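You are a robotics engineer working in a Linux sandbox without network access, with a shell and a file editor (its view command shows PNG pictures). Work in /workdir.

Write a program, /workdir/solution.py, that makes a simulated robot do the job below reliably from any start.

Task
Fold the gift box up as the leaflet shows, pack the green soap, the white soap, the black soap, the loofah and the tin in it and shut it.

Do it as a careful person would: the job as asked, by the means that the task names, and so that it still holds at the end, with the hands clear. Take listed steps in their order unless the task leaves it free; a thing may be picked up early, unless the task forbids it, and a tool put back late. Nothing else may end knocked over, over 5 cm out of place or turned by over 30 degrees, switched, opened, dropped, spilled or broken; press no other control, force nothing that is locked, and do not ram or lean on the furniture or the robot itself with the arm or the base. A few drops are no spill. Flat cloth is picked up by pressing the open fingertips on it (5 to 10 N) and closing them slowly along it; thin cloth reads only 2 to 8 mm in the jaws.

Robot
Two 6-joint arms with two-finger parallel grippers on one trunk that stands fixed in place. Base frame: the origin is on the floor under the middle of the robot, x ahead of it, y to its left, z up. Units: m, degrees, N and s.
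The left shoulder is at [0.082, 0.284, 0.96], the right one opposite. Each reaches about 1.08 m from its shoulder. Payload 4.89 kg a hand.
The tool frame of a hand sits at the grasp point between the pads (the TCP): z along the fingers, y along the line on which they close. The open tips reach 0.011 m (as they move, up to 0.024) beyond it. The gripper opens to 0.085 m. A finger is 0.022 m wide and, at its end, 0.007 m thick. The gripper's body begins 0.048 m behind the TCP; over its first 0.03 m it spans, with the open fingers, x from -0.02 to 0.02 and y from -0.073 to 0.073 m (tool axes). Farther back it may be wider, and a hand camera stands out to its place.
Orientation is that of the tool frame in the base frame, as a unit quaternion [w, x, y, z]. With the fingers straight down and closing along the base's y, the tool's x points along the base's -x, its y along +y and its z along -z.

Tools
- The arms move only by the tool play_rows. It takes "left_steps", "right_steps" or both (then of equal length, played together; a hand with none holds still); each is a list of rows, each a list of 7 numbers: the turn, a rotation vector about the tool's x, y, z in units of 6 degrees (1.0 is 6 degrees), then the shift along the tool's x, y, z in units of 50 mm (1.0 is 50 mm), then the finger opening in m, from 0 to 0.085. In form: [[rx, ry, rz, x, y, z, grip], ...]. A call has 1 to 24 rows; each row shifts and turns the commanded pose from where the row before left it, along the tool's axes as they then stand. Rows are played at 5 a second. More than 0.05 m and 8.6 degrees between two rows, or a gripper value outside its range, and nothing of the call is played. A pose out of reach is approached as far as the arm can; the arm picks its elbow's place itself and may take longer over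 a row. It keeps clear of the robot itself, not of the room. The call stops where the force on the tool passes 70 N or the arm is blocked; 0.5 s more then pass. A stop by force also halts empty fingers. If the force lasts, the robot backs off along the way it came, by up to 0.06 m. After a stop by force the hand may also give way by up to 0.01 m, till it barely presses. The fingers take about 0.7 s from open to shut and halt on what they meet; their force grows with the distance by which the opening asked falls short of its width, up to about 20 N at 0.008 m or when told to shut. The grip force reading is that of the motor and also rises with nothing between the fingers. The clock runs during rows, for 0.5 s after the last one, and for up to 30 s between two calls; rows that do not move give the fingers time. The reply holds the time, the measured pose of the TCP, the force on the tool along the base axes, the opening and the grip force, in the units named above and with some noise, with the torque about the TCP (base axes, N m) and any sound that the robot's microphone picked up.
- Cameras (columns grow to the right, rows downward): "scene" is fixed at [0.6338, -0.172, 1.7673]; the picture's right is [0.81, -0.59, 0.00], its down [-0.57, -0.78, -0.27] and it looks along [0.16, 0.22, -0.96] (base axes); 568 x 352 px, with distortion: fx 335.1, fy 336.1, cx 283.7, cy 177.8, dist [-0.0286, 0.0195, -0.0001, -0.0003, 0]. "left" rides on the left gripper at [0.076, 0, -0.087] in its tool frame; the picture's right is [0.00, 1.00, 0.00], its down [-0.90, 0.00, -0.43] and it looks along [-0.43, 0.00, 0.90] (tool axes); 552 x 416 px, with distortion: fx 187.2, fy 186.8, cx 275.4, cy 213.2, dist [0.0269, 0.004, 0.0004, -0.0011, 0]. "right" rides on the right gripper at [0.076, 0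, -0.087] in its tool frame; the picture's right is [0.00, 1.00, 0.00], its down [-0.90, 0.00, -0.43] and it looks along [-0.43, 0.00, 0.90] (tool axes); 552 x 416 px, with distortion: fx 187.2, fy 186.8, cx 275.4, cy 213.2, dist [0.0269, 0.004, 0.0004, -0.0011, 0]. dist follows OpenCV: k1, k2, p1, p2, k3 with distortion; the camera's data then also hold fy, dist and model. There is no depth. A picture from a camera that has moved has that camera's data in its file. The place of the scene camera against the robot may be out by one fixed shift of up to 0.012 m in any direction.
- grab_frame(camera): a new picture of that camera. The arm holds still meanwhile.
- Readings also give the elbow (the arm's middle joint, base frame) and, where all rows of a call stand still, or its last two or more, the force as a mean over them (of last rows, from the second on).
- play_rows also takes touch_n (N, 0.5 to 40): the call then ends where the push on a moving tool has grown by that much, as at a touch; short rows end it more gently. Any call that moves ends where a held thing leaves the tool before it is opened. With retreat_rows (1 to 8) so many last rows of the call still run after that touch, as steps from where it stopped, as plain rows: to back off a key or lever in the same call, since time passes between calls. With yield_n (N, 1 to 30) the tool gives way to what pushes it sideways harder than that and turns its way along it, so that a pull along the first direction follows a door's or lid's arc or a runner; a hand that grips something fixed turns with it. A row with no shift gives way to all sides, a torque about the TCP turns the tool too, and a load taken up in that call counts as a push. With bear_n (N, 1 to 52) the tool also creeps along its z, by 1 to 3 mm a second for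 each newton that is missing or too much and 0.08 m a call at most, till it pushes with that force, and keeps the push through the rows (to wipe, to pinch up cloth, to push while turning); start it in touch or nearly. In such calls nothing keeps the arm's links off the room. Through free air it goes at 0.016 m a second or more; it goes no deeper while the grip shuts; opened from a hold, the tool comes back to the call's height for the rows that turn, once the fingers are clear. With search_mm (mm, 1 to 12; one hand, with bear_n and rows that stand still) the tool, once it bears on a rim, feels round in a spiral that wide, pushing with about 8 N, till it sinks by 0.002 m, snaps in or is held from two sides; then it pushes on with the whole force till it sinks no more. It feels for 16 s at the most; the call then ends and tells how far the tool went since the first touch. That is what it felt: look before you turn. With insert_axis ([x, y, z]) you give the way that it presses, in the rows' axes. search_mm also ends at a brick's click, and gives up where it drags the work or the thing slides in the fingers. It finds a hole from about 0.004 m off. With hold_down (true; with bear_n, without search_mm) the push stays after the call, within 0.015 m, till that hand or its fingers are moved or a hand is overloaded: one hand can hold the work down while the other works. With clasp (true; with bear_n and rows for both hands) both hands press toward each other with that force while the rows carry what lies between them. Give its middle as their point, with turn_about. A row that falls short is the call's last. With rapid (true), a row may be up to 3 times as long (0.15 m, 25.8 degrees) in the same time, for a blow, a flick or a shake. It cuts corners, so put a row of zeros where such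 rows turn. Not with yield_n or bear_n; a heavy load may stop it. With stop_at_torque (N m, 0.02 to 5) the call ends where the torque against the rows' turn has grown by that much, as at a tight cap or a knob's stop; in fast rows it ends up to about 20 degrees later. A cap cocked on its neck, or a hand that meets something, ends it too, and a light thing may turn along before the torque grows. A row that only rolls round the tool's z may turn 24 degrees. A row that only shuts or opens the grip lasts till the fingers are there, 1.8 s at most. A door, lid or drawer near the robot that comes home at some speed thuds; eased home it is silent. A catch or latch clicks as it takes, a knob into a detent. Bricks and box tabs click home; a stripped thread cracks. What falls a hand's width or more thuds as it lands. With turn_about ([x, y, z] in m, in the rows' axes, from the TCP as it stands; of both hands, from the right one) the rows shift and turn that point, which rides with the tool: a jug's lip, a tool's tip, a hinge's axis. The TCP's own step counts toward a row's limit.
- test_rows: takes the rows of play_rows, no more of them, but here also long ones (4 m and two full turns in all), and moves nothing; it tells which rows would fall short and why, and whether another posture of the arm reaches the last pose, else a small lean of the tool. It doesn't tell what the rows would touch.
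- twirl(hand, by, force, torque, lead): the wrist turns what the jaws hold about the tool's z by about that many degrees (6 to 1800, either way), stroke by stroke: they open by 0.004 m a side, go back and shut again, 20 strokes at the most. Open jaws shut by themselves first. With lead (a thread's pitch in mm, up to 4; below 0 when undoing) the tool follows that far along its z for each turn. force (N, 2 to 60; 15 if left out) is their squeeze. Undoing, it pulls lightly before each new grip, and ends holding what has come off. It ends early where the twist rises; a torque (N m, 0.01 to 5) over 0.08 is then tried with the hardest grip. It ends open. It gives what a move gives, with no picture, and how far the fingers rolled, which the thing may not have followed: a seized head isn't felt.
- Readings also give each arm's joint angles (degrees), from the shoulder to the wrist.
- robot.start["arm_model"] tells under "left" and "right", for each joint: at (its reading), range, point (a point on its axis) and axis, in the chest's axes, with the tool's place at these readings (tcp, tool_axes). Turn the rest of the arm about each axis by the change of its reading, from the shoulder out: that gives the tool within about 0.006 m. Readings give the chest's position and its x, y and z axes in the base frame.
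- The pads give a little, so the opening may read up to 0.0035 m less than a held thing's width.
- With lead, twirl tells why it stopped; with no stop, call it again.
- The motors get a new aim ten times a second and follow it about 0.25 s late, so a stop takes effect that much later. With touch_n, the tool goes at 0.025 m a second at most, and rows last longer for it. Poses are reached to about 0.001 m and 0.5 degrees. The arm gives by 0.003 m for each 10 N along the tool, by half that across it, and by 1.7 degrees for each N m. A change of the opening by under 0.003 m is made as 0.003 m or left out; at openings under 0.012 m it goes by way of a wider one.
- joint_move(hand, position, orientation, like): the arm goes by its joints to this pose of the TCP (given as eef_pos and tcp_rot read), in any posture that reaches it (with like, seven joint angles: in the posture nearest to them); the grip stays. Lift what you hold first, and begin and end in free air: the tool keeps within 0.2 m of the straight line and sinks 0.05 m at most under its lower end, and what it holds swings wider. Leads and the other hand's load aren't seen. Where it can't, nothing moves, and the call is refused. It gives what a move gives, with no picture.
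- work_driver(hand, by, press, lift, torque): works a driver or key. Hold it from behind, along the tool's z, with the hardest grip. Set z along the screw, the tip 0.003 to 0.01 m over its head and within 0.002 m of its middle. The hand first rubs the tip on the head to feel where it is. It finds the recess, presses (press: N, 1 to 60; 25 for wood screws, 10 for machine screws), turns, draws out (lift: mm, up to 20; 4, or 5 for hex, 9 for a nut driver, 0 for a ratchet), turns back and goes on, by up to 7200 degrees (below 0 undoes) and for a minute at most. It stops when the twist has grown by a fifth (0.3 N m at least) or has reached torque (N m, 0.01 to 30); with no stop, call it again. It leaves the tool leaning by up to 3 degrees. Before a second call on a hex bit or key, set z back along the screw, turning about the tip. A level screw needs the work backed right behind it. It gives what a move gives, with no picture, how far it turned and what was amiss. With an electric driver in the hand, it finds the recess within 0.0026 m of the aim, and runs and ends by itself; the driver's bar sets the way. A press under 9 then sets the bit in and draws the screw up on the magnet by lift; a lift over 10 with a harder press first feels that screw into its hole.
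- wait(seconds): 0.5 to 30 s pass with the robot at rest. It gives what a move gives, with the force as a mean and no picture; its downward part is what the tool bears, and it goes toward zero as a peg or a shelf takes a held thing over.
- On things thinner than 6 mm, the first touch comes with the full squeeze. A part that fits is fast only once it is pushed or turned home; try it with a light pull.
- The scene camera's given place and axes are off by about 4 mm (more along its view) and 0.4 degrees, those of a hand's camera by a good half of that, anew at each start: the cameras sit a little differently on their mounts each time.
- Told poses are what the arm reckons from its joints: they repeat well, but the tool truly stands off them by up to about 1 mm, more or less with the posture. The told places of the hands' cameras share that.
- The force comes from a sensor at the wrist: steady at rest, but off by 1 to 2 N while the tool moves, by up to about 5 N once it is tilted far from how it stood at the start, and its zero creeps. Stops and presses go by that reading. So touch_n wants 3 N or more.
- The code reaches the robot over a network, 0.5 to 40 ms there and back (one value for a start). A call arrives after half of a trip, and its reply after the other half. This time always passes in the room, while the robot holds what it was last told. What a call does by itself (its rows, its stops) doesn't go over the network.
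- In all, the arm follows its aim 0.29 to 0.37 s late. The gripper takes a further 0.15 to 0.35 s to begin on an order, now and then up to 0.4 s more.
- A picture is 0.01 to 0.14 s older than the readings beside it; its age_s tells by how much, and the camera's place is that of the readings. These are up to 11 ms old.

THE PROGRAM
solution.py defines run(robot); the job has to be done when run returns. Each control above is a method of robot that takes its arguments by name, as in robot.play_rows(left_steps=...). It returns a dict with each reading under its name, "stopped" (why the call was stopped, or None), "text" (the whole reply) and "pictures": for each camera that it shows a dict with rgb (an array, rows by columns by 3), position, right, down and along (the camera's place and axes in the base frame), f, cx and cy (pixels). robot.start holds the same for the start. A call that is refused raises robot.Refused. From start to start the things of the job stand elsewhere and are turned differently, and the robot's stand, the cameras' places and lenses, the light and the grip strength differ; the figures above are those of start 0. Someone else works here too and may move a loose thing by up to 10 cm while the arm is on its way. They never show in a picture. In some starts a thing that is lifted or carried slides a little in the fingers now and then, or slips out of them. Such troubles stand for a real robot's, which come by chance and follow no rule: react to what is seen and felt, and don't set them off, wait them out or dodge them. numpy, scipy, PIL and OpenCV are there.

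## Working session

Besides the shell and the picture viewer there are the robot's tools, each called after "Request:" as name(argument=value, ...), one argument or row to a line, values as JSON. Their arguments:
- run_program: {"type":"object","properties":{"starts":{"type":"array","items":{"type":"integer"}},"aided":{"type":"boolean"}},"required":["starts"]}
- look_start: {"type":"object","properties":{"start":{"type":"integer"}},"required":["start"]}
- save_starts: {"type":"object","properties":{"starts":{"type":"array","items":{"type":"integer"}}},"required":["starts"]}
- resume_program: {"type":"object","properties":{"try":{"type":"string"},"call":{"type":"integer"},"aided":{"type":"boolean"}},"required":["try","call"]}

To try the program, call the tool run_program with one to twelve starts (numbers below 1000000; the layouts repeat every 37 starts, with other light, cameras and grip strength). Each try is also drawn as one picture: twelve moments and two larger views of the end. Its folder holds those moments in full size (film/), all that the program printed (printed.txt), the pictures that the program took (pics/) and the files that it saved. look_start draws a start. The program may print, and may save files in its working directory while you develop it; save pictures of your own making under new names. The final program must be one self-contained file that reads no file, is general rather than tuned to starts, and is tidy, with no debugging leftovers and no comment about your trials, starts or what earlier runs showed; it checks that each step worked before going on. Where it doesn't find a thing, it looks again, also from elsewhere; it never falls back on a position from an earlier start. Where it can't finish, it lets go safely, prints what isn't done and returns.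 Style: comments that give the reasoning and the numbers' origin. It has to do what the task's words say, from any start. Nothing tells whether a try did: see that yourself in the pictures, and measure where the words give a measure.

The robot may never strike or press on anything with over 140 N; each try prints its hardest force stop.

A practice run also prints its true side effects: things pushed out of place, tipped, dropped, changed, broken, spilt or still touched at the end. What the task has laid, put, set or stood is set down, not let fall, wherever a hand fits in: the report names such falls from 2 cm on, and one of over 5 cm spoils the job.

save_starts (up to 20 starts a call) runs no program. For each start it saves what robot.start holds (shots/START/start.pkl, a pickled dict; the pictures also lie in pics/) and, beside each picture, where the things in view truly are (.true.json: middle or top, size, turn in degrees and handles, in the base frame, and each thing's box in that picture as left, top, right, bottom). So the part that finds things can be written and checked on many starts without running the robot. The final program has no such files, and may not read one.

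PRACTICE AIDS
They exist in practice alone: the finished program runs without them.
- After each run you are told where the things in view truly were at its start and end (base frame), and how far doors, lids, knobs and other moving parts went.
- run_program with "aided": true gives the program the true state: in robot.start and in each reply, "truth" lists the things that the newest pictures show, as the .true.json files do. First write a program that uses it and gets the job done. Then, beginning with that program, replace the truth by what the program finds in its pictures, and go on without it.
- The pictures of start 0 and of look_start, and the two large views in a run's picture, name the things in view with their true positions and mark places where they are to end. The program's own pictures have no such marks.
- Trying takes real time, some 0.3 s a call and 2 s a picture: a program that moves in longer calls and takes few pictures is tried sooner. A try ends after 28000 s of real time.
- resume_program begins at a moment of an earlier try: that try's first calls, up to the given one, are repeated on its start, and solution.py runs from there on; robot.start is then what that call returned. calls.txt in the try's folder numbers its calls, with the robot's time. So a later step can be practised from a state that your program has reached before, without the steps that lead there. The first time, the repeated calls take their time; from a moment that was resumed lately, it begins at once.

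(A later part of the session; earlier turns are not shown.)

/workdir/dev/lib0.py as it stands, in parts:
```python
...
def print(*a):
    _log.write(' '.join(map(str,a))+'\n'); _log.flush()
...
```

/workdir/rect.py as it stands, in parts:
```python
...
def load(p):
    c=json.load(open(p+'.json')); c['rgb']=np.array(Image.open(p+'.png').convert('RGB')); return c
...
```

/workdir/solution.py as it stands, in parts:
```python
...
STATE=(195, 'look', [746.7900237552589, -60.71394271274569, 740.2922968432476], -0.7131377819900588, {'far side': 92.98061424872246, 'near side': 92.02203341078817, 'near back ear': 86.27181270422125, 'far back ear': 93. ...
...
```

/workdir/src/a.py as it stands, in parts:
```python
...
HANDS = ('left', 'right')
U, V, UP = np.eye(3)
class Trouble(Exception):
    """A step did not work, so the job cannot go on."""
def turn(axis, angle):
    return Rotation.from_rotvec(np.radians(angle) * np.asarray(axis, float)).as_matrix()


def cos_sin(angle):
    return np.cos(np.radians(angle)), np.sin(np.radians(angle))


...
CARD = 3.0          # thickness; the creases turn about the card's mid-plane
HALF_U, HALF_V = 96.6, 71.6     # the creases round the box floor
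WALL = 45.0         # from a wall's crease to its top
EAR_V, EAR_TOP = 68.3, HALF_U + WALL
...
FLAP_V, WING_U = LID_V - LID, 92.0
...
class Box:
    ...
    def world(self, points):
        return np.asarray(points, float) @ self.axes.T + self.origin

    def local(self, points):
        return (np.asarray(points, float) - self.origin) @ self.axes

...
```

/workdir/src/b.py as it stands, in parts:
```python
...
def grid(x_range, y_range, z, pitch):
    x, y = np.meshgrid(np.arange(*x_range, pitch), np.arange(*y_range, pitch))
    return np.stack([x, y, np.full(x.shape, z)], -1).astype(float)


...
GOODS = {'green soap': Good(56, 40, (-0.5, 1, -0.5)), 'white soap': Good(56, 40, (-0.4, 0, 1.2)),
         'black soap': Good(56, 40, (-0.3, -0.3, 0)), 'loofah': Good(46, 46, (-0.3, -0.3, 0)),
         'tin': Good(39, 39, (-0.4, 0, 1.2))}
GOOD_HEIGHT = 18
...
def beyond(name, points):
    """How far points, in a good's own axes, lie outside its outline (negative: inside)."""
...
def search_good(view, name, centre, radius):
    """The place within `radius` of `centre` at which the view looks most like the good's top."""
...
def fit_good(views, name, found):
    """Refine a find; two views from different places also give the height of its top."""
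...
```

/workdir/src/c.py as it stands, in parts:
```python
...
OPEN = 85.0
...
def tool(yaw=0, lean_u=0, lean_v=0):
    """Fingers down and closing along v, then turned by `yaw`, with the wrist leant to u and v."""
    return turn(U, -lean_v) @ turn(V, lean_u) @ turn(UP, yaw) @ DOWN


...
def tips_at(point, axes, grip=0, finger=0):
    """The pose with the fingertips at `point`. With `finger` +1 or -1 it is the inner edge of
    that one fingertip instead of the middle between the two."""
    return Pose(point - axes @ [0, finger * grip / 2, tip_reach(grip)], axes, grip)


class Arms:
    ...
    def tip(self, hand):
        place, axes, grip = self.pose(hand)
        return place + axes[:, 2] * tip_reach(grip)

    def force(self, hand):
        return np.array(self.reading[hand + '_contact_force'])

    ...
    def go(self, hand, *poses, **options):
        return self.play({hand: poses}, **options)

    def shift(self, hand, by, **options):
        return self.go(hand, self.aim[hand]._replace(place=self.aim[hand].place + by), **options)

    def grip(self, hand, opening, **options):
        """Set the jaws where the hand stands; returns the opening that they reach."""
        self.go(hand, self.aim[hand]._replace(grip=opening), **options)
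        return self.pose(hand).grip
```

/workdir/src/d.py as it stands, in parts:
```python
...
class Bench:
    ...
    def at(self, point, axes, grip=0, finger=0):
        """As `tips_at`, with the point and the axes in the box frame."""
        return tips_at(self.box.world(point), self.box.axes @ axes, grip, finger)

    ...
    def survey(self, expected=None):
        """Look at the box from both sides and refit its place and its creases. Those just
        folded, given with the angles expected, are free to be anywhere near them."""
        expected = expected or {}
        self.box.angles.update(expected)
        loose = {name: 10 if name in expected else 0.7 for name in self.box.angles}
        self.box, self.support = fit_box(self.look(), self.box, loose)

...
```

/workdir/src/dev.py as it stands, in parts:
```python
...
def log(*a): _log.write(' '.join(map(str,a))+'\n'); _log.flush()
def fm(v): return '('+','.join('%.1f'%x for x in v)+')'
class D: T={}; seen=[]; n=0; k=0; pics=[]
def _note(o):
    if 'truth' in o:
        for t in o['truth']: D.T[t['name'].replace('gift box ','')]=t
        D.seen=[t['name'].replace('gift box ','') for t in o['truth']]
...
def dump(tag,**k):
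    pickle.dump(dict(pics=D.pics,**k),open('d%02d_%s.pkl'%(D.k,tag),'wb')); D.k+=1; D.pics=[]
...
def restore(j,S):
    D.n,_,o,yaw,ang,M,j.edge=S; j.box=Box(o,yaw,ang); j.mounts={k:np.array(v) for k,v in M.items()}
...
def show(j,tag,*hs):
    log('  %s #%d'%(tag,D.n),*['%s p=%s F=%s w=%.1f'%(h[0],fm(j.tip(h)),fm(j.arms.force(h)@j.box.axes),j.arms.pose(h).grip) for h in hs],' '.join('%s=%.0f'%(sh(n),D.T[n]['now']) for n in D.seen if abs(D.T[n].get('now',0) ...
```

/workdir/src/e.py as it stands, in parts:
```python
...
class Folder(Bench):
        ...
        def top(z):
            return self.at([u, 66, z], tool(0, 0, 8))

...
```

```bash
cd /workdir && cat src/dev.py src/run.py B L M; tail -n 60 runs/043_start2/solution.py; awk '/^def shut/{n=NR} {a[NR]=$0} END{for(i=n;i<=NR && i<n+90;i++)print a[i]}' dev/st.py
```

```text
# ======== dev hooks
import pickle, time, sys, traceback
np.set_printoptions(suppress=True,precision=1,linewidth=200)
_log=open('log.txt','w')
def log(*a): _log.write(' '.join(map(str,a))+'\n'); _log.flush()
def fm(v): return '('+','.join('%.1f'%x for x in v)+')'
class D: T={}; seen=[]; n=0; k=0; pics=[]
def _note(o):
    if 'truth' in o:
        for t in o['truth']: D.T[t['name'].replace('gift box ','')]=t
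        D.seen=[t['name'].replace('gift box ','') for t in o['truth']]
_call=Arms.call
def call(s,control,**k):
    o=_call(s,control,**k); D.n+=1; _note(o)
    if control=='grab_frame': D.pics.append((k['camera'],o['pictures'][k['camera']],o.get('truth')))
    ex=[l for l in o['text'].split('\n') if l and not l.startswith(('stops so far','time_s','left_','right_','chest','left joints','right joints'))]
    if ex and control!='grab_frame' and not ('touch_n' in k and 'as much as was asked' in o['text']): log('   !! #%d'%D.n,' '.join(ex)[:160])
    return o
Arms.call=call
def dump(tag,**k):
    pickle.dump(dict(pics=D.pics,**k),open('d%02d_%s.pkl'%(D.k,tag),'wb')); D.k+=1; D.pics=[]
PIV={'right side':(-96.6,0),'left side':(96.6,0),'front wall':(0,71.6),'back wall':(0,-71.6),'gift box':(0,0)}
def nm(n): return n.replace('right','near').replace('left','far').replace('lid wing','wing').replace('lid flap','flap')
def ab(n): return ''.join(w[0] for w in nm(n).split()).upper() if n!='lid' else 'LID'
def truebox(T):
    piv=dict(PIV)
    if 'back wall' in T and abs(T['back wall']['now'])<2: piv.update({'lid':(0,-116.6),'lid flap':(0,-249.6)})
    if 'front wall' in T and abs(T['front wall']['now'])<2: piv.update({'wall top':(0,116.5),'inner wall':(0,123.3)})
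    ns=[n for n in piv if n in T]; A=np.array([piv[n] for n in ns],float); B=1000*np.array([T[n].get('pivot',T[n]['centre'])[:2] for n in ns])
    a0=A-A.mean(0);b0=B-B.mean(0); a=np.degrees(np.arctan2((a0[:,0]*b0[:,1]-a0[:,1]*b0[:,0]).sum(),(a0*b0).sum()))
    return Box([*(B.mean(0)-turn(UP,a)[:2,:2]@A.mean(0)),740],a,{nm(n):t['now'] for n,t in T.items() if 'now' in t})
AB={'front wall':'FW','far wing':'FWG','near wing':'NWG','flap':'FL'}
def sh(n): return AB.get(nm(n),ab(n))
def report(j,tag):
    T={x['name'].replace('gift box ',''):x for c,p,t in D.pics[-2:] for x in t or []}
    out='%s #%d t=%.0f box=%s %.1f'%(tag,D.n,j.arms.reading['time_s'],fm(j.box.origin[:2]),j.box.yaw)
    tb=truebox(T) if 'gift box' in T else None
    if tb: out+=' err=%s %.1f'%(fm((j.box.origin-tb.origin)[:2]),j.box.yaw-tb.yaw)
    out+=' sh=%.2f '%share(j.support)+' '.join('%s=%.0f'%(sh(n),a)+('/%.0f'%tb.angles[n] if tb and n in tb.angles else '') for n,a in j.box.angles.items())
    log(out); dump(tag,box=(j.box.origin,j.box.yaw,j.box.angles),mounts=j.mounts,edge=j.edge)
    open('state.txt','a').write(repr((D.n,tag,j.box.origin.tolist(),float(j.box.yaw),{k:float(v) for k,v in j.box.angles.items()},{k:v.tolist() for k,v in j.mounts.items()},None if j.edge is None else list(map(float,j.edge))))+'\n')
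def restore(j,S):
    D.n,_,o,yaw,ang,M,j.edge=S; j.box=Box(o,yaw,ang); j.mounts={k:np.array(v) for k,v in M.items()}
_survey=Bench.survey
def survey(j,*a,**k):
    r=_survey(j,*a,**k); report(j,'_'.join(map(sh,a[0])) if a and a[0] else 'look'); return r
Bench.survey=survey
def show(j,tag,*hs):
    log('  %s #%d'%(tag,D.n),*['%s p=%s F=%s w=%.1f'%(h[0],fm(j.tip(h)),fm(j.arms.force(h)@j.box.axes),j.arms.pose(h).grip) for h in hs],' '.join('%s=%.0f'%(sh(n),D.T[n]['now']) for n in D.seen if abs(D.T[n].get('now',0))>.6 and abs(D.T[n]['now']-j.box.angles.get(nm(n),0))>2.5))
STATE=None
def run(robot):
    j=Folder(robot); _note(robot.start); restore(j,STATE)
    j.arms.play({'right':[j.at([0,-330,260],tool(0,0,-15),OPEN)],'left':[tips_at(np.array([830,290,880.]),tool(),OPEN)]},rest=2); j.view('left'); j.view('scene')
    for n in ('green soap','white soap','black soap','loofah','tin'):
        p=1000*np.array(D.T[n]['centre']); R=tool(-90 if n in('green soap','white soap','tin') else 0)
        j.go('left',tips_at(p+[0,0,70]-R[:,0]*50,R,OPEN),rest=2); j.view('left')
        j.go('left',tips_at(p+[0,0,35],R,70),rest=2); j.view('left')
        j.arms.shift('left',40*UP)
    report(j,'goods') if 0 else dump('goods',box=(j.box.origin,j.box.yaw,j.box.angles),mounts=j.mounts)
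#!/usr/bin/env python3
"B [final | RUN TAG-or-call]: build solution.py"
import sys,glob,py_compile
a=sys.argv[1:]; rd=lambda f:open(f).read()
s=''.join(rd(f) for f in sorted(glob.glob('/workdir/src/[a-h].py')))
if a==['final']: s+=rd('/workdir/src/z.py')
else:
    r=rd('/workdir/src/run.py')
    if a:
        l=[l for l in open(glob.glob('/workdir/runs/%s*'%a[0])[0]+'/state.txt') if l.startswith('(%s,'%a[1])][-1]
        r=r.replace('STATE=None','STATE='+l.strip())
    s+=rd('/workdir/src/dev.py')+r
open('/workdir/solution.py','w').write(s); py_compile.compile('/workdir/solution.py',doraise=True)
#!/bin/bash
for d in $(ls -d /workdir/runs/* | tail -${1:-1}); do echo == $(basename $d); cat $d/log.txt | grep -E "${2:-.}"; tail -5 $d/printed.txt; done
#!/usr/bin/env python3
"M [run-back] [W] names... : montage of pictures of the last run into pics/a.png"
import sys,glob
from PIL import Image
a=sys.argv[1:]
d=sorted(glob.glob('/workdir/runs/*'))[-1]
if a and a[0].startswith('r='): d=glob.glob('/workdir/runs/%03d_*'%int(a.pop(0)[2:]))[0]
sc=1.
if a and a[0].startswith('s='): sc=float(a.pop(0)[2:])
fs=[]
for n in a:
    if n.startswith('-'): fs+=sorted(glob.glob(d+'/pics/*.png'))[int(n):]
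    else: fs+=sorted(glob.glob(d+'/'+(n if '/' in n else 'pics/'+n)+'*.png'))
ims=[Image.open(f).convert('RGB') for f in fs]
ims=[i.resize((int(i.width*sc),int(i.height*sc)),Image.BICUBIC) for i in ims]
w=max(i.width for i in ims);h=max(i.height for i in ims);W=min(len(ims),max(1,1750//w))
m=Image.new('RGB',(w*W,h*((len(ims)+W-1)//W)))
for i,im in enumerate(ims): m.paste(im,(w*(i%W),h*(i//W)))
m.save('/workdir/pics/a.png'); print([f.split('/')[-1] for f in fs])

# ======== dev hooks
import pickle, time, sys, traceback
np.set_printoptions(suppress=True,precision=1,linewidth=200)
_log=open('log.txt','w')
def log(*a): _log.write(' '.join(map(str,a))+'\n'); _log.flush()
def fm(v): return '('+','.join('%.1f'%x for x in v)+')'
class D: T={}; seen=[]; n=0; k=0; pics=[]
def _note(o):
    if 'truth' in o:
        for t in o['truth']: D.T[t['name'].replace('gift box ','')]=t
        D.seen=[t['name'].replace('gift box ','') for t in o['truth']]
_call=Arms.call
def call(s,control,**k):
    o=_call(s,control,**k); D.n+=1; _note(o)
    if control=='grab_frame': D.pics.append((k['camera'],o['pictures'][k['camera']],o.get('truth')))
    ex=[l for l in o['text'].split('\n') if l and not l.startswith(('stops so far','time_s','left_','right_','chest','left joints','right joints'))]
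    if ex and control!='grab_frame' and not ('touch_n' in k and 'as much as was asked' in o['text']): log('   !! #%d'%D.n,' '.join(ex)[:160])
    return o
Arms.call=call
def dump(tag,**k):
    pickle.dump(dict(pics=D.pics,**k),open('d%02d_%s.pkl'%(D.k,tag),'wb')); D.k+=1; D.pics=[]
PIV={'right side':(-96.6,0),'left side':(96.6,0),'front wall':(0,71.6),'back wall':(0,-71.6),'gift box':(0,0)}
def nm(n): return n.replace('right','near').replace('left','far').replace('lid wing','wing').replace('lid flap','flap')
def ab(n): return ''.join(w[0] for w in nm(n).split()).upper() if n!='lid' else 'LID'
def truebox(T):
    piv=dict(PIV)
    if 'back wall' in T and abs(T['back wall']['now'])<2: piv.update({'lid':(0,-116.6),'lid flap':(0,-249.6)})
    if 'front wall' in T and abs(T['front wall']['now'])<2: piv.update({'wall top':(0,116.5),'inner wall':(0,123.3)})
    ns=[n for n in piv if n in T]; A=np.array([piv[n] for n in ns],float); B=1000*np.array([T[n].get('pivot',T[n]['centre'])[:2] for n in ns])
    a0=A-A.mean(0);b0=B-B.mean(0); a=np.degrees(np.arctan2((a0[:,0]*b0[:,1]-a0[:,1]*b0[:,0]).sum(),(a0*b0).sum()))
    return Box([*(B.mean(0)-turn(UP,a)[:2,:2]@A.mean(0)),740],a,{nm(n):t['now'] for n,t in T.items() if 'now' in t})
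AB={'front wall':'FW','far wing':'FWG','near wing':'NWG','flap':'FL'}
def sh(n): return AB.get(nm(n),ab(n))
def report(j,tag):
    T={x['name'].replace('gift box ',''):x for c,p,t in D.pics[-2:] for x in t or []}
    out='%s #%d t=%.0f box=%s %.1f'%(tag,D.n,j.arms.reading['time_s'],fm(j.box.origin[:2]),j.box.yaw)
    tb=truebox(T) if 'gift box' in T else None
    if tb: out+=' err=%s %.1f'%(fm((j.box.origin-tb.origin)[:2]),j.box.yaw-tb.yaw)
    out+=' sh=%.2f '%share(j.support)+' '.join('%s=%.0f'%(sh(n),a)+('/%.0f'%tb.angles[n] if tb and n in tb.angles else '') for n,a in j.box.angles.items())
    log(out); dump(tag,box=(j.box.origin,j.box.yaw,j.box.angles),mounts=j.mounts,edge=j.edge)
    open('state.txt','a').write(repr((D.n,tag,j.box.origin.tolist(),float(j.box.yaw),{k:float(v) for k,v in j.box.angles.items()},{k:v.tolist() for k,v in j.mounts.items()},None if j.edge is None else list(map(float,j.edge))))+'\n')
def restore(j,S):
    D.n,_,o,yaw,ang,M,j.edge=S; j.box=Box(o,yaw,ang); j.mounts={k:np.array(v) for k,v in M.items()}
_survey=Bench.survey
def survey(j,*a,**k):
    r=_survey(j,*a,**k); report(j,'_'.join(map(sh,a[0])) if a and a[0] else 'look'); return r
Bench.survey=survey
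def show(j,tag,*hs):
    log('  %s #%d'%(tag,D.n),*['%s p=%s F=%s w=%.1f'%(h[0],fm(j.tip(h)),fm(j.arms.force(h)@j.box.axes),j.arms.pose(h).grip) for h in hs],' '.join('%s=%.0f'%(sh(n),D.T[n]['now']) for n in D.seen if abs(D.T[n].get('now',0))>.6 and abs(D.T[n]['now']-j.box.angles.get(nm(n),0))>2.5))
STATE=None
def run(robot):
    j=Folder(robot); _note(robot.start)
    steps=[(j.fold_far_side,{'far side':90}),(j.fold_near_side,{'near side':90}),(j.fold_back_ears,{'near back ear':89,'far back ear':89}),(j.fold_front_ears,{'near front ear':89,'far front ear':89}),
      (j.fold_front_wall,{'front wall':90,'wall top':86,'inner wall':93}),(j.fold_back_wall,{'back wall':44,'lid':0}),(j.fold_wings,{'near wing':87,'far wing':87,'flap':-7}),(j.fold_flap,{'flap':66}),(j.slide_onto_table,{})]
    try:
        j.find_blank(); report(j,'cal'); log(j.edge[0],j.edge[1]*1000,j.box.origin[2],j.mounts)
        j.bring_to_edge()
        for f,e in steps: f(); j.survey(e)
    except Trouble: log(traceback.format_exc()[-400:]); show(j,'fail',*HANDS)
def shut(b,g=.028):
    h='right'; P=lambda *a,**k:lidpeg(b,*a,**k)
    b.go(h,P(44,0,190,25),rest=3); b.go(h,P(44,0,105,15))
    b.go(h,*[P(a,1) for a in (44,55,65,75,86)],*[P(88,l) for l in (15,30)]); b.show('bw',h)
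    b.go(h,*[P(89,l,95) for l in (36,42,52,62)],step=.015); b.show('l62',h)
    h='left'; b.sync(h); b.shift(h,[0,.006,.012],rest=2); b.shift(h,[0,.03,0],rest=1); b.sync(h)
    def F(d,f,lam,r=21,gap=0):
        H,S,N=lidframe(89,91-d); c,n=cs(f)
        return b.at(H+133*S+r*(c*S+n*N)+(1.5+gap)*(n*S-c*N),tool(0,-5,lam),g,(0,g*500,0))
    def T(d,lam,s=112,gap=0):
        H,S,N=lidframe(89,91-d)
        return b.at(H+s*S-(1.5+gap)*N,tool(0,-5,lam),g,(0,-g*500,0))
    b.go(h,b.at([0,115,100],tool(0,-5,40),g),F(29,66,35,gap=25)); b.grab(h); b.show('free',h,'right')
    b.go(h,F(29,66,35,gap=3),F(26,68,35),step=.01); b.grab(h); b.show('took',h)
    h='right'; R=tool(0,-5,-25); K=lambda z,gap:peg(b,R,[0,-71.6,z],[0,-1,0],gap)
    b.go(h,P(89,62,85,20),K(110,5),K(60,12),K(38,12),K(38,0),rest=1); b.grab(h); b.show('back',h)
    h='left'
    for d,f,lam in ((24,80,38),(21,95,42),(18,107,45),(14,107,45),(11,105,45)):
        b.go(h,F(d,f,lam),step=.008); b.grab(h); b.show('f%d'%f,h,'right')
    for d,lam in ((10.5,40),(9.5,30),(7,18),(4,6),(1,0),(0,-2),(-1,-2),(-2,-2)):
        b.go(h,T(d,lam),step=.008); b.grab(h); b.grab('right'); b.show('d%.0f'%d,h,'right')
    b.wait(8); b.show('dwell',h); b.go(h,T(0,0,gap=5),step=.004);  b.grab(h); b.show('off',h,'right')
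    b.go('right',K(38,15)); b.grab(h); b.show('off',h,'right'); b.go(h,T(0,0,gap=50),step=.01); look(b); b.show('end'); b.wait(30); look(b); b.show('end')
```

```bash
cd /workdir && ls runs | tail -8; ls runs/043_start2 runs/043_start2/film | head -60; cat runs/043_start2/log.txt | cut -c1-260; python3 -c "
import json
for t in json.load(open('shots/2/pics/000_scene.true.json'))if 1 else []:
    if 'gift box ' not in t['name']: print(t)
"; cat dev/u.py
```

```text
040_start0
041_start0
042_start1
042_start2
042_start4
042_start8
043_start2
044_start2
runs/043_start2:
calls.txt
d00_cal.pkl
d01_look.pkl
d02_look.pkl
d03_look.pkl
d04_look.pkl
d05_look.pkl
d06_FS.pkl
d07_NS.pkl
d08_NBE_FBE.pkl
d09_NFE_FFE.pkl
d10_FW_WT_IW.pkl
d11_BW_LID.pkl
d12_NWG_FWG_FL.pkl
d13_FL.pkl
d14_look.pkl
film
film.png
log.txt
pics
printed.txt
solution.py
state.txt

runs/043_start2/film:
00_0s.png
01_18s.png
02_42s.png
03_59s.png
04_84s.png
05_115s.png
06_146s.png
07_195s.png
08_244s.png
09_289s.png
10_361s.png
11_428s.png
cal #16 t=22 box=(800.2,-60.0) -25.3 err=(-0.3,-0.1) -0.3 sh=0.98 
625.978442735528 5.472586771496538 740.2852955929869 {'scene': array([0., 0., 0., 0., 0., 0.]), 'left': array([ 1.6,  0.9,  0.2, -0. ,  0.1, -0.7]), 'right': array([-1.1, -0.2,  5.5,  0.2,  0.3, -0.6])}
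look #24 t=33 box=(699.7,-59.6) -5.7 err=(-0.7,0.1) -0.3 sh=0.95 
look #32 t=45 box=(689.6,-60.6) -1.7 err=(-0.4,0.5) -0.2 sh=0.95 
look #40 t=57 box=(689.0,-60.6) -1.5 err=(-0.5,0.5) -0.3 sh=0.96 
look #48 t=68 box=(688.8,-60.7) -1.4 err=(-0.6,-0.0) -0.2 sh=0.96 
look #56 t=79 box=(688.0,-60.4) -1.2 err=(-0.8,0.2) -0.3 sh=0.95 
FS #71 t=117 box=(688.0,-60.7) -1.3 err=(-0.5,0.4) -0.2 sh=0.85 FS=93
NS #81 t=147 box=(690.2,-61.1) -0.6 err=(-0.3,0.3) -0.3 sh=0.72 FS=93 NS=91
NBE_FBE #94 t=185 box=(690.8,-60.9) -0.6 err=(-0.6,0.5) -0.3 sh=0.84 FS=90 NS=89 NBE=86/90 FBE=93/88
NFE_FFE #109 t=230 box=(690.7,-61.5) -0.3 err=(-0.5,0.5) -0.1 sh=0.95 FS=93 NS=90 NBE=86/90 FBE=93/88 NFE=102/88 FFE=91/88
   !! #132 heard: click, click
FW_WT_IW #138 t=289 box=(691.4,-62.2) -0.3 err=(-0.6,0.1) -0.3 sh=0.95 FS=93 NS=91 NBE=86/90 FBE=93/88 NFE=102/90 FFE=91/90 FW=89/89 WT=91/88 IW=93/91
BW_LID #148 t=316 box=(692.4,-62.0) -1.2 err=(-0.6,-0.7) -0.4 sh=0.97 FS=93 NS=92 NBE=86 FBE=93 NFE=102/90 FFE=91/90 FW=88/89 WT=91/88 IW=93/91 BW=44 LID=-0/-0
NWG_FWG_FL #172 t=383 box=(693.6,-63.3) -1.7 err=(-0.4,-1.0) -0.1 sh=0.91 FS=93 NS=93 NBE=86 FBE=93 NFE=102/90 FFE=91/90 FW=88/89 WT=91/88 IW=93/91 BW=44 LID=0/0 NWG=88/87 FWG=89/87 FL=-5/-8
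FL #187 t=418 box=(694.3,-59.6) -1.2 err=(-0.7,-0.8) -0.4 sh=0.93 FS=93 NS=92 NBE=86 FBE=93 NFE=102/90 FFE=91/90 FW=87/89 WT=91/89 IW=93/90 BW=41 LID=-0/-0 NWG=89/87 FWG=90/87 FL=70/66
look #195 t=428 box=(746.8,-60.7) -0.7 err=(-0.2,-0.9) 0.1 sh=0.97 FS=93 NS=92 NBE=86 FBE=93 NFE=102/90 FFE=91/90 FW=88/89 WT=91/89 IW=93/90 BW=40 LID=0/-0 NWG=89/87 FWG=90/87 FL=69/66
import pickle,json,time,sys,glob
exec(''.join(open('/workdir/src/%s.py'%n).read() for n in 'ab'))
np.set_printoptions(suppress=True,precision=1,linewidth=200)
from PIL import Image
PIV={'right side':(-96.6,0),'left side':(96.6,0),'front wall':(0,71.6),'back wall':(0,-71.6),'gift box':(0,0)}
def truth(pics):
    T={}
    for c,p,t in pics:
        for x in t or []: T[x['name'].replace('gift box ','')]=x
    return T
def truebox(T):
    piv=dict(PIV)
    if 'back wall' in T and abs(T['back wall']['now'])<2: piv.update({'lid':(0,-116.6),'lid flap':(0,-249.6)})
    if 'front wall' in T and abs(T['front wall']['now'])<2: piv.update({'wall top':(0,116.5),'inner wall':(0,123.3)})
    ns=[n for n in piv if n in T]; A=np.array([piv[n] for n in ns],float); B=1000*np.array([T[n].get('pivot',T[n]['centre'])[:2] for n in ns])
    a0=A-A.mean(0);b0=B-B.mean(0); a=np.degrees(np.arctan2((a0[:,0]*b0[:,1]-a0[:,1]*b0[:,0]).sum(),(a0*b0).sum()))
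    C=B.mean(0)-turn(UP,a)[:2,:2]@A.mean(0)
    ang={n.replace('right','near').replace('left','far').replace('lid wing','wing').replace('lid flap','flap'):t['now'] for n,t in T.items() if 'now' in t}
    return Box([*C,740],a,ang)
def loadd(f):
    d=pickle.load(open(f,'rb')); vs=[View(p,c,d['mounts'][c]) for c,p,t in d['pics']]
    return d,vs,Box(*d['box'])
def overlay(v,b,S=2,crop=None,lines=True):
    im=cv2.resize(v.rgb.astype(np.uint8),None,fx=S,fy=S,interpolation=cv2.INTER_CUBIC)
    if lines:
        m=outline_marks(v,b,3); P=v.project(carry(b,m.panel,m.point)); ok=m.found&(np.abs(np.sum((P-m.pixel)*m.normal,1))<1.2)
        for p,o in zip(P,ok): cv2.circle(im,tuple(np.round((p+.5)*S-.5).astype(int).tolist()),1,(0,255,0) if o else (255,0,0),-1)
    return im if crop is None else im[crop[1]*S:crop[3]*S,crop[0]*S:crop[2]*S]
def mont(ims,W):
    ims=ims+[np.zeros_like(ims[0])]*(-len(ims)%W)
    Image.fromarray(np.vstack([np.hstack(ims[i:i+W]) for i in range(0,len(ims),W)])).save('/workdir/pics/a.png')Traceback (most recent call last):
  File "<string>", line 4, in <module>
    if 'gift box ' not in t['name']: print(t)
                          ~^^^^^^^^
TypeError: string indices must be integers, not 'str'
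```

View /workdir/start0/pics/000_scene.png

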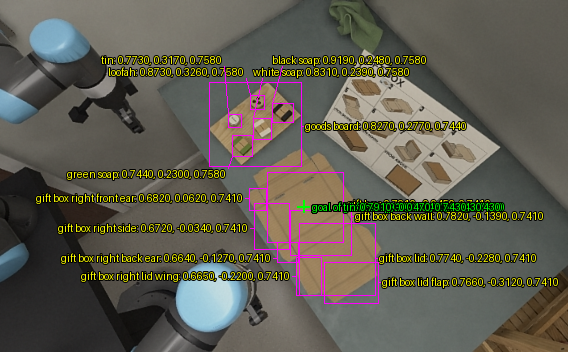

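```bash
cd /workdir && python3 -c "
import json,numpy as np
d=json.load(open('shots/2/pics/000_scene.true.json'))
print(d.keys())
k=[k for k in d if isinstance(d[k],list)][0]
for t in d[k]:
    if 'gift box ' not in t['name']: print(t)
for s in range(0,37,3):
    d=json.load(open('shots/%d/pics/000_scene.true.json'%s))[k]
    T={t['name']:t for t in d}; b=T['goods board']; y=b.get('turn',b.get('yaw'))
    c,n=np.cos(np.radians(y)),np.sin(np.radians(y)); R=np.array([[c,-n],[n,c]])
    print(s,b['centre'],y,[(n[:2],(1000*(np.array(T[n]['centre'][:2])-b['centre'][:2])@R).round().astype(int).tolist(),round(T[n].get('turn',T[n].get('yaw'))-y)) for n in ('green soap','white soap','black soap','loofah','tin')])
"; ./M r=43 film/11; ls runs/044_start2 runs/044_start2/pics
```

```text
dict_keys(['time_s', 'things'])
{'name': 'gift box', 'centre': [0.8, -0.06, 0.741], 'size': [0.193, 0.143, 0.003], 'yaw': 155.0, 'tilt': 0, 'foot_top_z': [0.74, 0.743], 'box': [256, 117, 340, 198]}
{'name': 'green soap', 'centre': [0.721, 0.265, 0.758], 'size': [0.056, 0.04, 0.018], 'yaw': -87.0, 'tilt': 0, 'foot_top_z': [0.749, 0.767], 'box': [263, 264, 285, 290]}
{'name': 'white soap', 'centre': [0.809, 0.262, 0.758], 'size': [0.056, 0.04, 0.018], 'yaw': -98.0, 'tilt': 0, 'foot_top_z': [0.749, 0.767], 'box': [230, 248, 255, 275]}
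{'name': 'black soap', 'centre': [0.897, 0.26, 0.758], 'size': [0.056, 0.04, 0.018], 'yaw': -86.0, 'tilt': 0, 'foot_top_z': [0.749, 0.767], 'box': [201, 232, 224, 259]}
{'name': 'loofah', 'centre': [0.861, 0.344, 0.758], 'size': [0.046, 0.046, 0.019], 'yaw': -91.0, 'tilt': 0, 'foot_top_z': [0.749, 0.768], 'box': [200, 273, 219, 293]}
{'name': 'tin', 'centre': [0.761, 0.347, 0.758], 'size': [0.039, 0.039, 0.018], 'yaw': -91.0, 'tilt': 0, 'foot_top_z': [0.749, 0.767], 'box': [237, 293, 253, 310]}
{'name': 'goods board', 'centre': [0.81, 0.3, 0.744], 'size': [0.17, 0.26, 0.009], 'yaw': -91.0, 'tilt': 0, 'foot_top_z': [0.74, 0.749], 'box': [175, 223, 297, 332]}
0 [0.827, 0.277, 0.744] -84.0 [('gr', [38, -87], 4), ('wh', [38, 0], -7), ('bl', [38, 88], 5), ('lo', [-44, 51], 0), ('ti', [-45, -50], 0)]
['11_428s.png']
runs/044_start2:
calls.txt
d00_goods.pkl
film
film.png
log.txt
pics
printed.txt
solution.py

runs/044_start2/pics:
236_right.json
236_right.png
238_left.json
238_left.png
239_scene.json
239_scene.png
241_left.json
241_left.png
243_left.json
243_left.png
246_left.json
246_left.png
248_left.json
248_left.png
251_left.json
251_left.png
253_left.json
253_left.png
256_left.json
256_left.png
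258_left.json
258_left.png
262_left.json
262_left.png
264_left.json
264_left.pngTraceback (most recent call last):
  File "<string>", line 10, in <module>
    T={t['name']:t for t in d}; b=T['goods board']; y=b.get('turn',b.get('yaw'))
                                  ~^^^^^^^^^^^^^^^
KeyError: 'goods board'
```

View /workdir/pics/a.png

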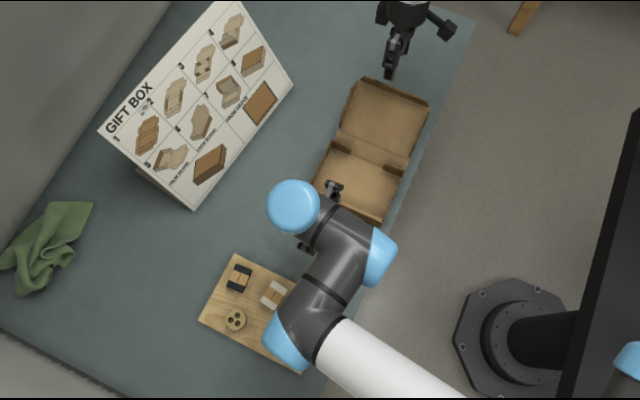

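```bash
cd /workdir && python3 -c "
import json,numpy as np
for s in range(0,37):
    T={}
    for c in ('scene','left','right'):
        for t in json.load(open('shots/%d/pics/000_%s.true.json'%(s,c)))['things']: T[t['name']]=t
    if s%3: continue
    print(s,T.get('goods board',{}).get('centre'),[(n[:2],(1000*np.array(T[n]['centre'][:2])).round().astype(int).tolist(),round(T[n]['yaw'])) for n in ('green soap','white soap','black soap','loofah','tin')])
"; ./M r=44 238_left 241_left 243_left 256_left 258_left 264_left
```

```text
0 [0.827, 0.277, 0.744] [('gr', [744, 230], -80), ('wh', [831, 239], -91), ('bl', [919, 248], -79), ('lo', [873, 326], -84), ('ti', [773, 317], -84)]
3 None [('gr', [724, 234], -73), ('wh', [809, 254], -84), ('bl', [895, 275], -72), ('lo', [839, 347], -77), ('ti', [741, 324], -77)]
6 None [('gr', [755, 240], -84), ('wh', [843, 243], -95), ('bl', [931, 247], -83), ('lo', [890, 328], -88), ('ti', [790, 324], -88)]
9 [0.801, 0.286, 0.744] [('gr', [718, 238], -79), ('wh', [805, 248], -90), ('bl', [893, 258], -78), ('lo', [845, 336], -83), ('ti', [746, 325], -83)]
12 [0.812, 0.275, 0.744] [('gr', [723, 240], -88), ('wh', [810, 237], -99), ('bl', [898, 233], -87), ('lo', [864, 318], -92), ('ti', [764, 322], -92)]
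15 None [('gr', [745, 270], -96), ('wh', [832, 254], -107), ('bl', [919, 239], -95), ('lo', [896, 327], -100), ('ti', [797, 345], -100)]
18 None [('gr', [769, 252], -90), ('wh', [857, 245], -101), ('bl', [944, 238], -89), ('lo', [913, 324], -94), ('ti', [813, 332], -94)]
21 [0.845, 0.294, 0.744] [('gr', [751, 274], -97), ('wh', [838, 257], -108), ('bl', [924, 240], -96), ('lo', [903, 329], -101), ('ti', [804, 348], -101)]
24 None [('gr', [723, 275], -87), ('wh', [811, 274], -98), ('bl', [899, 273], -86), ('lo', [862, 357], -91), ('ti', [762, 358], -91)]
27 [0.79, 0.301, 0.744] [('gr', [703, 261], -85), ('wh', [791, 263], -96), ('bl', [879, 265], -84), ('lo', [840, 347], -89), ('ti', [740, 345], -89)]
30 [0.852, 0.276, 0.744] [('gr', [761, 246], -91), ('wh', [849, 238], -102), ('bl', [937, 231], -90), ('lo', [906, 317], -95), ('ti', [806, 325], -95)]
33 None [('gr', [725, 260], -98), ('wh', [811, 243], -109), ('bl', [897, 225], -97), ('lo', [877, 314], -102), ('ti', [779, 334], -102)]
36 [0.825, 0.275, 0.744] [('gr', [737, 238], -86), ('wh', [825, 237], -97), ('bl', [913, 236], -85), ('lo', [875, 320], -90), ('ti', [775, 320], -90)]
['238_left.png', '241_left.png', '243_left.png', '256_left.png', '258_left.png', '264_left.png']
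```

View /workdir/pics/a.png

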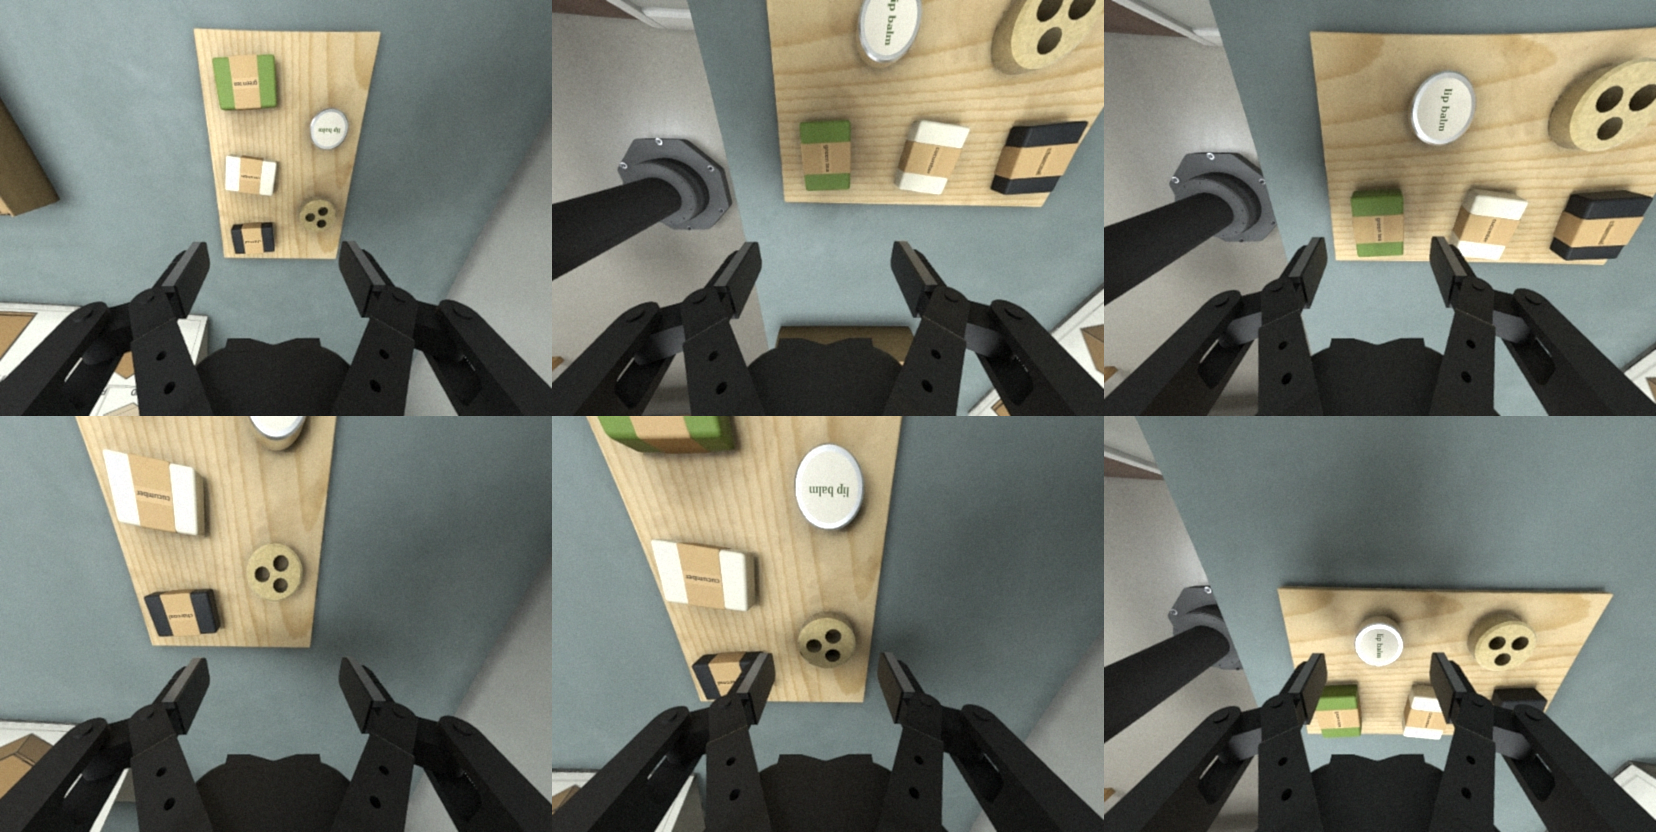

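```bash
cd /workdir && cat > src/f.py <<'EOF'


# Where each good belongs (u, v) and the direction of its length there. The layout leaves 6 mm
# between the goods, room for the fingers in this order, and room for the wings and the flap.
SLOTS = {'green soap': (-49, -26, 90), 'white soap': (49, -26, 90), 'black soap': (-33, 29, 0),
         'loofah': (0, -30, 0), 'tin': (42, 29, 0)}
MATCH = 0.6         # a good's own pattern matches by about 0.8, other things by 0.5 at most
OVER_WALL = WALL + CARD + 8


def outline(name):
    length, width, _ = GOODS[name]
    ring = np.array([[*cos_sin(angle), 0] for angle in range(0, 360, 10)])
    half = np.array([length, width, 0]) / 2
    return ring * half if length == width else np.clip(40 * ring, -half, half)


def jaws(opening, thickness, width):
    """Points that fill both fingers' footprints, for a hand at the origin with no yaw."""
    return np.array([[x * width / 2, side * (opening / 2 + y * thickness), 0]
                     for x in (-1, 0, 1) for y in (0, 0.5, 1) for side in (-1, 1)])


def span(name, twist):
    """A good's size between jaws that are turned by `twist` against its length."""
    return GOODS[name].length if twist % 180 else GOODS[name].width


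class Packer(Folder):
    """Step 8 of the leaflet: the left hand packs the goods while the right one stands aside."""

    def __init__(self, robot):
        super().__init__(robot)
        self.goods = {}

    def inside(self, points):
        """How far points lie within the walls; at the back only the two ears stand upright."""
        u, v, _ = np.moveaxis(self.box.local(points), -1, 0)
        return np.min([HALF_U - CARD / 2 - abs(u), 63.3 - v,
                       np.maximum(v + EAR_V - CARD / 2, np.minimum(44 - abs(u), v + 100))], 0)

    def outside(self, points):
        """How far points lie clear of the box and its open lid."""
        u, v, _ = np.moveaxis(self.box.local(points), -1, 0)
        return np.max([abs(u) - HALF_U, v - HALF_V, FLAP_V - v], 0) - CARD / 2

    def apart(self, name, points):
        """How far points lie from the goods other than this one."""
        return np.min([beyond(other, (points - good.top) @ turn(UP, good.yaw))
                       for other, good in self.goods.items() if other != name], 0)

    def room(self, name, places, yaw, opening):
        """The least gap that open jaws have at these places. The fingertips are 8 mm thick; level
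        with the walls' tops the knuckles stand 23 mm out from the pads."""
        tips, knuckles = (places[..., None, :] + jaws(opening, *size) @ turn(UP, yaw).T
                          for size in ((8, 22), (22, 28)))
        walls = np.where(self.inside(places) > 0, self.inside(knuckles).min(-1), self.outside(knuckles).min(-1))
        return np.minimum(self.apart(name, tips).min(-1), walls)

    def plan_place(self, name, twists):
        """The free place nearest to the good's slot, as (place, hand's yaw, twist)."""
        *slot, direction = SLOTS[name]
        offsets = grid((-120, 121), (-66, 67), 0, 2).reshape(-1, 3)
        places, plans = self.box.world(offsets + [*slot, CARD]), []
        for twist in twists:
            for yaw in (-90, 0):
                rim = places[:, None] + outline(name) @ turn(UP, self.box.yaw + yaw + twist).T
                u, v, _ = np.moveaxis(self.box.local(rim), -1, 0)
                gaps = [self.apart(name, rim).min(1) - 4, self.room(
                    name, places, self.box.yaw + yaw, span(name, twist) + 6),
                    np.min([83 - abs(u), v + 55, 51 - v], (0, 2))]
                crossways = 'soap' in name and (yaw + twist - direction) % 180 != 0
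                cost = np.linalg.norm(offsets, axis=1) + 60 * crossways - 30 * np.minimum(gaps, 0).sum(0)
                plans.append((cost.min(), places[cost.argmin()], self.box.yaw + yaw, twist))
        return min(plans, key=lambda plan: plan[0])[1:]

    def plan_grasp(self, name, twist):
        """The hand's yaw, the twist and the opening that leave the fingers most room, with the
        twist and the opening wanted if several have enough."""
        good, plans = self.goods[name], []
        for turned in range(0, 180, 90 if 'soap' in name else 15):
            yaw = ((good.yaw if 'soap' in name else 0) - turned + 135) % 180 - 135
            turned = turned if 'soap' in name else 0
            for spare in (16, 10, 6):
                opening = span(name, turned) + spare
                room = self.room(name, good.top, yaw, opening)
                plans.append((min(room, 3) + spare / 8 + 3 * (turned == twist) + min(room, 20) / 100
                              - abs(yaw) / 1000, yaw, turned, opening))
        return max(plans)[1:]

    def look_down(self, spot):
        """A picture from straight above a spot; returns it and the goods that it shows."""
        x, y, _ = spot
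        axes = tool(-90 if x > 880 else 0)
        self.go('left', tips_at([x, y, self.box.origin[2] + 125] - 50 * axes[:, 0], axes, OPEN), rest=2)
        view, seen = self.view('left'), []
        for name in GOODS:
            found = search_good(view, name, np.array([x, y, self.box.origin[2] + 24]), 170)
            if found.match > MATCH:
                self.goods[name] = fit_good([view], name, found)
                seen.append(name)
        return view, seen

    def locate(self, name):
        """Look where the good was last seen, then in the box and over the rest of the table."""
        spots = [self.goods[name].top] if name in self.goods else []
        spots += [self.box.world([u, v, 0]) for u, v in ((0, 0), (30, 180), (90, 340), (0, 480), (160, 180))]
        for spot in spots:
            view, seen = self.look_down(spot)
            if name in seen and np.linalg.norm((self.goods[name].top - spot)[:2]) > 50:
                view, seen = self.look_down(self.goods[name].top)
            if name in seen:
                return view
        raise Trouble(f'the {name} was not found')

    def pick(self, name, above, twist):
        """Take hold of a good that the view `above` shows. Returns the twist of the grasp, or
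        None if the good is no longer there."""
        yaw, twist, opening = self.plan_grasp(name, twist)
        good, axes = self.goods[name], tool(yaw)
        hover = max(good.top[2] + 35, self.box.origin[2] + OVER_WALL)
        self.go('left', tips_at([*good.top[:2], hover], axes, OPEN), rest=2)
        close = self.view('left')
        again = search_good(close, name, good.top, 12)
        if again.match < MATCH:
            return None
        good = self.goods[name] = fit_good([above, close], name, good)
        if 'soap' in name:
            axes = tool(yaw + (good.yaw - twist - yaw + 90) % 180 - 90)
        self.go('left', tips_at([*good.top[:2], hover], axes, opening), rest=3)
        # The tips feel for what the good lies on; an early touch means that something is in the way.
        if not self.feel_down(good.top[2], good.top[2] - GOOD_HEIGHT - 10) > good.top[2] - GOOD_HEIGHT + 9:
            ground = self.arms.tip('left')
            self.go('left', tips_at(ground + 4 * UP, axes, span(name, twist))._replace(grip=opening))
            if abs(self.arms.grip('left', span(name, twist) - 10) - span(name, twist) + 2) < 5:
                return twist
        self.let_go(opening)
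        return None

    def feel_down(self, slow, limit):
        """Lower the tips till they, or what they hold, touch; returns their height then. Below
        `slow` they go at 7.5 mm a second, so that the late stop adds only a few newtons."""
        for height, step in ((slow, 5), (limit, 1.5)):
            if not self.arms.shift('left', (height - self.arms.tip('left')[2]) * UP,
                                   step=step, touch_n=4, carrying=True):
                break
        return self.arms.tip('left')[2]

    def let_go(self, opening):
        self.arms.grip('left', opening)
        self.arms.shift('left', max(self.box.origin[2] + 75 - self.arms.tip('left')[2], 0) * UP, step=15)

    def place(self, name, twist):
        """Carry the held good in, rising only to clear the wall, and set it down by touch."""
        place, yaw, _ = self.plan_place(name, [twist])
        held, axes = self.arms.pose('left'), self.arms.aim['left'].axes
        start, table = self.arms.tip('left'), self.box.origin[2]

        def holding(point, bottom, axes):
            pose = tips_at([*point[:2], table + bottom + 4], axes, held.grip)
            return pose._replace(grip=self.arms.aim['left'].grip)

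        low = max(start[2] - table, CARD) + GOOD_HEIGHT + 6
        u, v, _ = self.box.local(start)
        if self.inside(start) > 0:
            way = [holding(start, low, axes), holding(place, low, tool(yaw))]
        elif v > 150:
            gate = self.box.world([self.box.local(place)[0], 125, 0])
            way = [holding(start, low, axes), holding(gate, low, tool(yaw)),
                   holding(gate, OVER_WALL, tool(yaw)), holding(place, OVER_WALL, tool(yaw))]
        else:
            way = [holding(start, OVER_WALL, axes), holding(place, OVER_WALL, tool(yaw))]
        if self.go('left', *way, step=20, rest=2, carrying=True):
            self.feel_down(table + CARD + 18, table + CARD + 1)
        self.goods[name] = self.goods[name]._replace(top=self.arms.tip('left'))
        self.let_go(span(name, twist) + 6)

    def pack_good(self, name):
        for _ in range(8):
            above = self.locate(name)
            place, _, twist = self.plan_place(name, (0, 90) if 'soap' in name else (0,))
            if np.linalg.norm((self.goods[name].top - place)[:2]) < 6:
                return
            twist = self.pick(name, above, twist)
            if twist is not None:
                self.place(name, twist)
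        raise Trouble(f'the {name} could not be packed')

    def pack(self):
        self.go('right', self.at([0, -330, 260], tool(0, 0, -15), OPEN))
        self.look_down(self.box.world([60, 330, 0]))
        for name in GOODS:
            self.pack_good(name)
EOF
cat > src/run.py <<'EOF'
def good_err(j,n):
    t=D.T.get(n); g=j.goods.get(n)
    if t is None or g is None: return ''
    c=1000*np.array(t['centre'])+[0,0,9]
    return '%s true=%s y%.0f tilt%.0f err=%s m=%.2f'%(n[:5],fm(j.box.local(c)),t['yaw']-j.box.yaw,t['tilt'],fm(g.top-c),g.match)
def wrap(cls,name,after):
    f=getattr(cls,name)
    def g(j,*a,**k):
        r=f(j,*a,**k); after(j,r,*a); return r
    setattr(cls,name,g)
wrap(Packer,'locate',lambda j,r,n:log('locate #%d t=%.0f'%(D.n,j.arms.reading['time_s']),good_err(j,n)))
wrap(Packer,'pick',lambda j,r,n,*a:log('  pick',r,good_err(j,n),'w=%.1f'%j.arms.pose('left').grip,fm(j.tip('left'))))
wrap(Packer,'feel_down',lambda j,r,*a:log('  felt',fm(j.tip('left')),'F',fm(j.arms.force('left'))))
wrap(Packer,'plan_grasp',lambda j,r,*a:log('  grasp',fm(r)))
def run(robot):
    j=Packer(robot); _note(robot.start); restore(j,STATE)
    try:
        j.pack(); j.look_down(j.box.origin)
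        for n in GOODS: log(good_err(j,n))
        j.survey()
    except Trouble: log(traceback.format_exc()[-400:]); show(j,'fail',*HANDS); dump('fail',box=(j.box.origin,j.box.yaw,j.box.angles),mounts=j.mounts)
EOF
./B 043 195
```

```text
(no output)
```

Request:
resume_program(
  try="043_start2",
  call=195,
  aided=true,
)

```text
start 2: the program crashed; ended at 428 s after 0 calls; force stops 0; side effects: none; picture: runs/045_start2/film.png
truly, at the start (base frame, m): gift box middle [0.8, -0.06, 0.741], turned 155.0 degrees; green soap middle [0.721, 0.265, 0.758], turned -87.0 degrees; gift box inside top [0.8, -0.061, 0.743], turned 155.0 degrees; white soap middle [0.809, 0.262, 0.758], turned -98.0 degrees; black soap middle [0.897, 0.26, 0.758], turned -86.0 degrees; loofah middle [0.861, 0.344, 0.758], turned -91.0 degrees; tin middle [0.761, 0.347, 0.758], turned -91.0 degrees; gift box right lid wing middle [0.623, -0.183, 0.741], turned to 0.0 degrees (shut 90.0, open 0.0); gift box right back ear middle [0.653, -0.095, 0.741], turned to 0.0 degrees (shut 90.0, open 0.0); gift box right side middle [0.692, -0.01, 0.741], turned to 0.0 degrees (shut 90.0, open 0.0); gift box lid middle [0.723, -0.226, 0.741], turned to 0.0 degrees (shut 90.0, open 0.0); gift box back wall middle [0.761, -0.145, 0.741], turned to -0.0 degrees (shut 90.0, open 0.0); gift box lid flap middle [0.687, -0.303, 0.741], turned to 0.0 degrees (shut 90.0, open 0.0); gift box right front ear middle [0.733, 0.078, 0.741], turned to -0.0 degrees (shut 90.0, open 0.0); goods board middle [0.81, 0.3, 0.744], turned -91.0 degrees
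truly, at the end (base frame, m): gift box middle [0.747, -0.06, 0.741], turned 180.0 degrees; green soap middle [0.721, 0.265, 0.758], turned -87.0 degrees; gift box inside top [0.747, -0.062, 0.743], turned 180.0 degrees; white soap middle [0.809, 0.262, 0.758], turned -98.0 degrees; black soap middle [0.897, 0.26, 0.758], turned -86.0 degrees; loofah middle [0.861, 0.344, 0.758], turned -91.0 degrees; tin middle [0.761, 0.347, 0.758], turned -91.0 degrees; gift box lid flap middle [0.746, -0.264, 0.873], turned to 65.7 degrees (shut 90.0, open 0.0); gift box wall top middle [0.748, 0.009, 0.787], turned to 88.6 degrees (shut 90.0, open 0.0); gift box front wall middle [0.748, 0.012, 0.764], turned to 89.4 degrees (shut 90.0, open 0.0); gift box inner wall middle [0.748, 0.005, 0.765], turned to 90.5 degrees (shut 90.0, open 0.0); gift box lid middle [0.746, -0.217, 0.813], turned to -0.5 degrees (shut 90.0, open 0.0); gift box right front ear middle [0.68, 0.009, 0.764], turned to 89.6 degrees (shut 90.0, open 0.0); gift box left lid wing middle [0.839, -0.21, 0.828], turned to 87.0 degrees (shut 90.0, open 0.0); gift box right lid wing middle [0.653, -0.208, 0.828], turned to 87.3 degrees (shut 90.0, open 0.0); gift box left side middle [0.844, -0.061, 0.764], turned to 90.7 degrees (shut 90.0, open 0.0)
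truly, parts that move: gift box right lid wing turns from 90 (shut) to 0 (open) degrees: 0 at the start, 0 to 87.3 on the way, 87.3 at the end; gift box right back ear turns from 90 (shut) to 0 (open) degrees: 0 at the start, 0 to 0 on the way, 0 at the end; gift box right side turns from 90 (shut) to 0 (open) degrees: 0 at the start, 0 to 0 on the way, 0 at the end; gift box lid turns from 90 (shut) to 0 (open) degrees: 0 at the start, -0.5 to 0 on the way, -0.5 at the end; gift box back wall turns from 90 (shut) to 0 (open) degrees: -0 at the start, -0 to -0 on the way, -0 at the end; gift box lid flap turns from 90 (shut) to 0 (open) degrees: 0 at the start, 0 to 65.7 on the way, 65.7 at the end; gift box right front ear turns from 90 (shut) to 0 (open) degrees: -0 at the start, -0 to 89.6 on the way, 89.6 at the end; gift box wall top turns from 90 (shut) to 0 (open) degrees: 88.6 at the start, 88.6 to 88.6 on the way, 88.6 at the end
Traceback (most recent call last):
  File "solution.py", line 1215, in run
    j=Packer(robot); _note(robot.start); restore(j,STATE)
                                                   ^^^^^
NameError: name 'STATE' is not defined
```

```bash
cd /workdir && ./L | cut -c1-220
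```

```text
== 045_start2
  File "solution.py", line 1215, in run
    j=Packer(robot); _note(robot.start); restore(j,STATE)
                                                   ^^^^^
NameError: name 'STATE' is not defined
```

```bash
cd /workdir && sed -i '1i STATE=None' src/run.py && ./B 043 195
```

```text
(no output)
```

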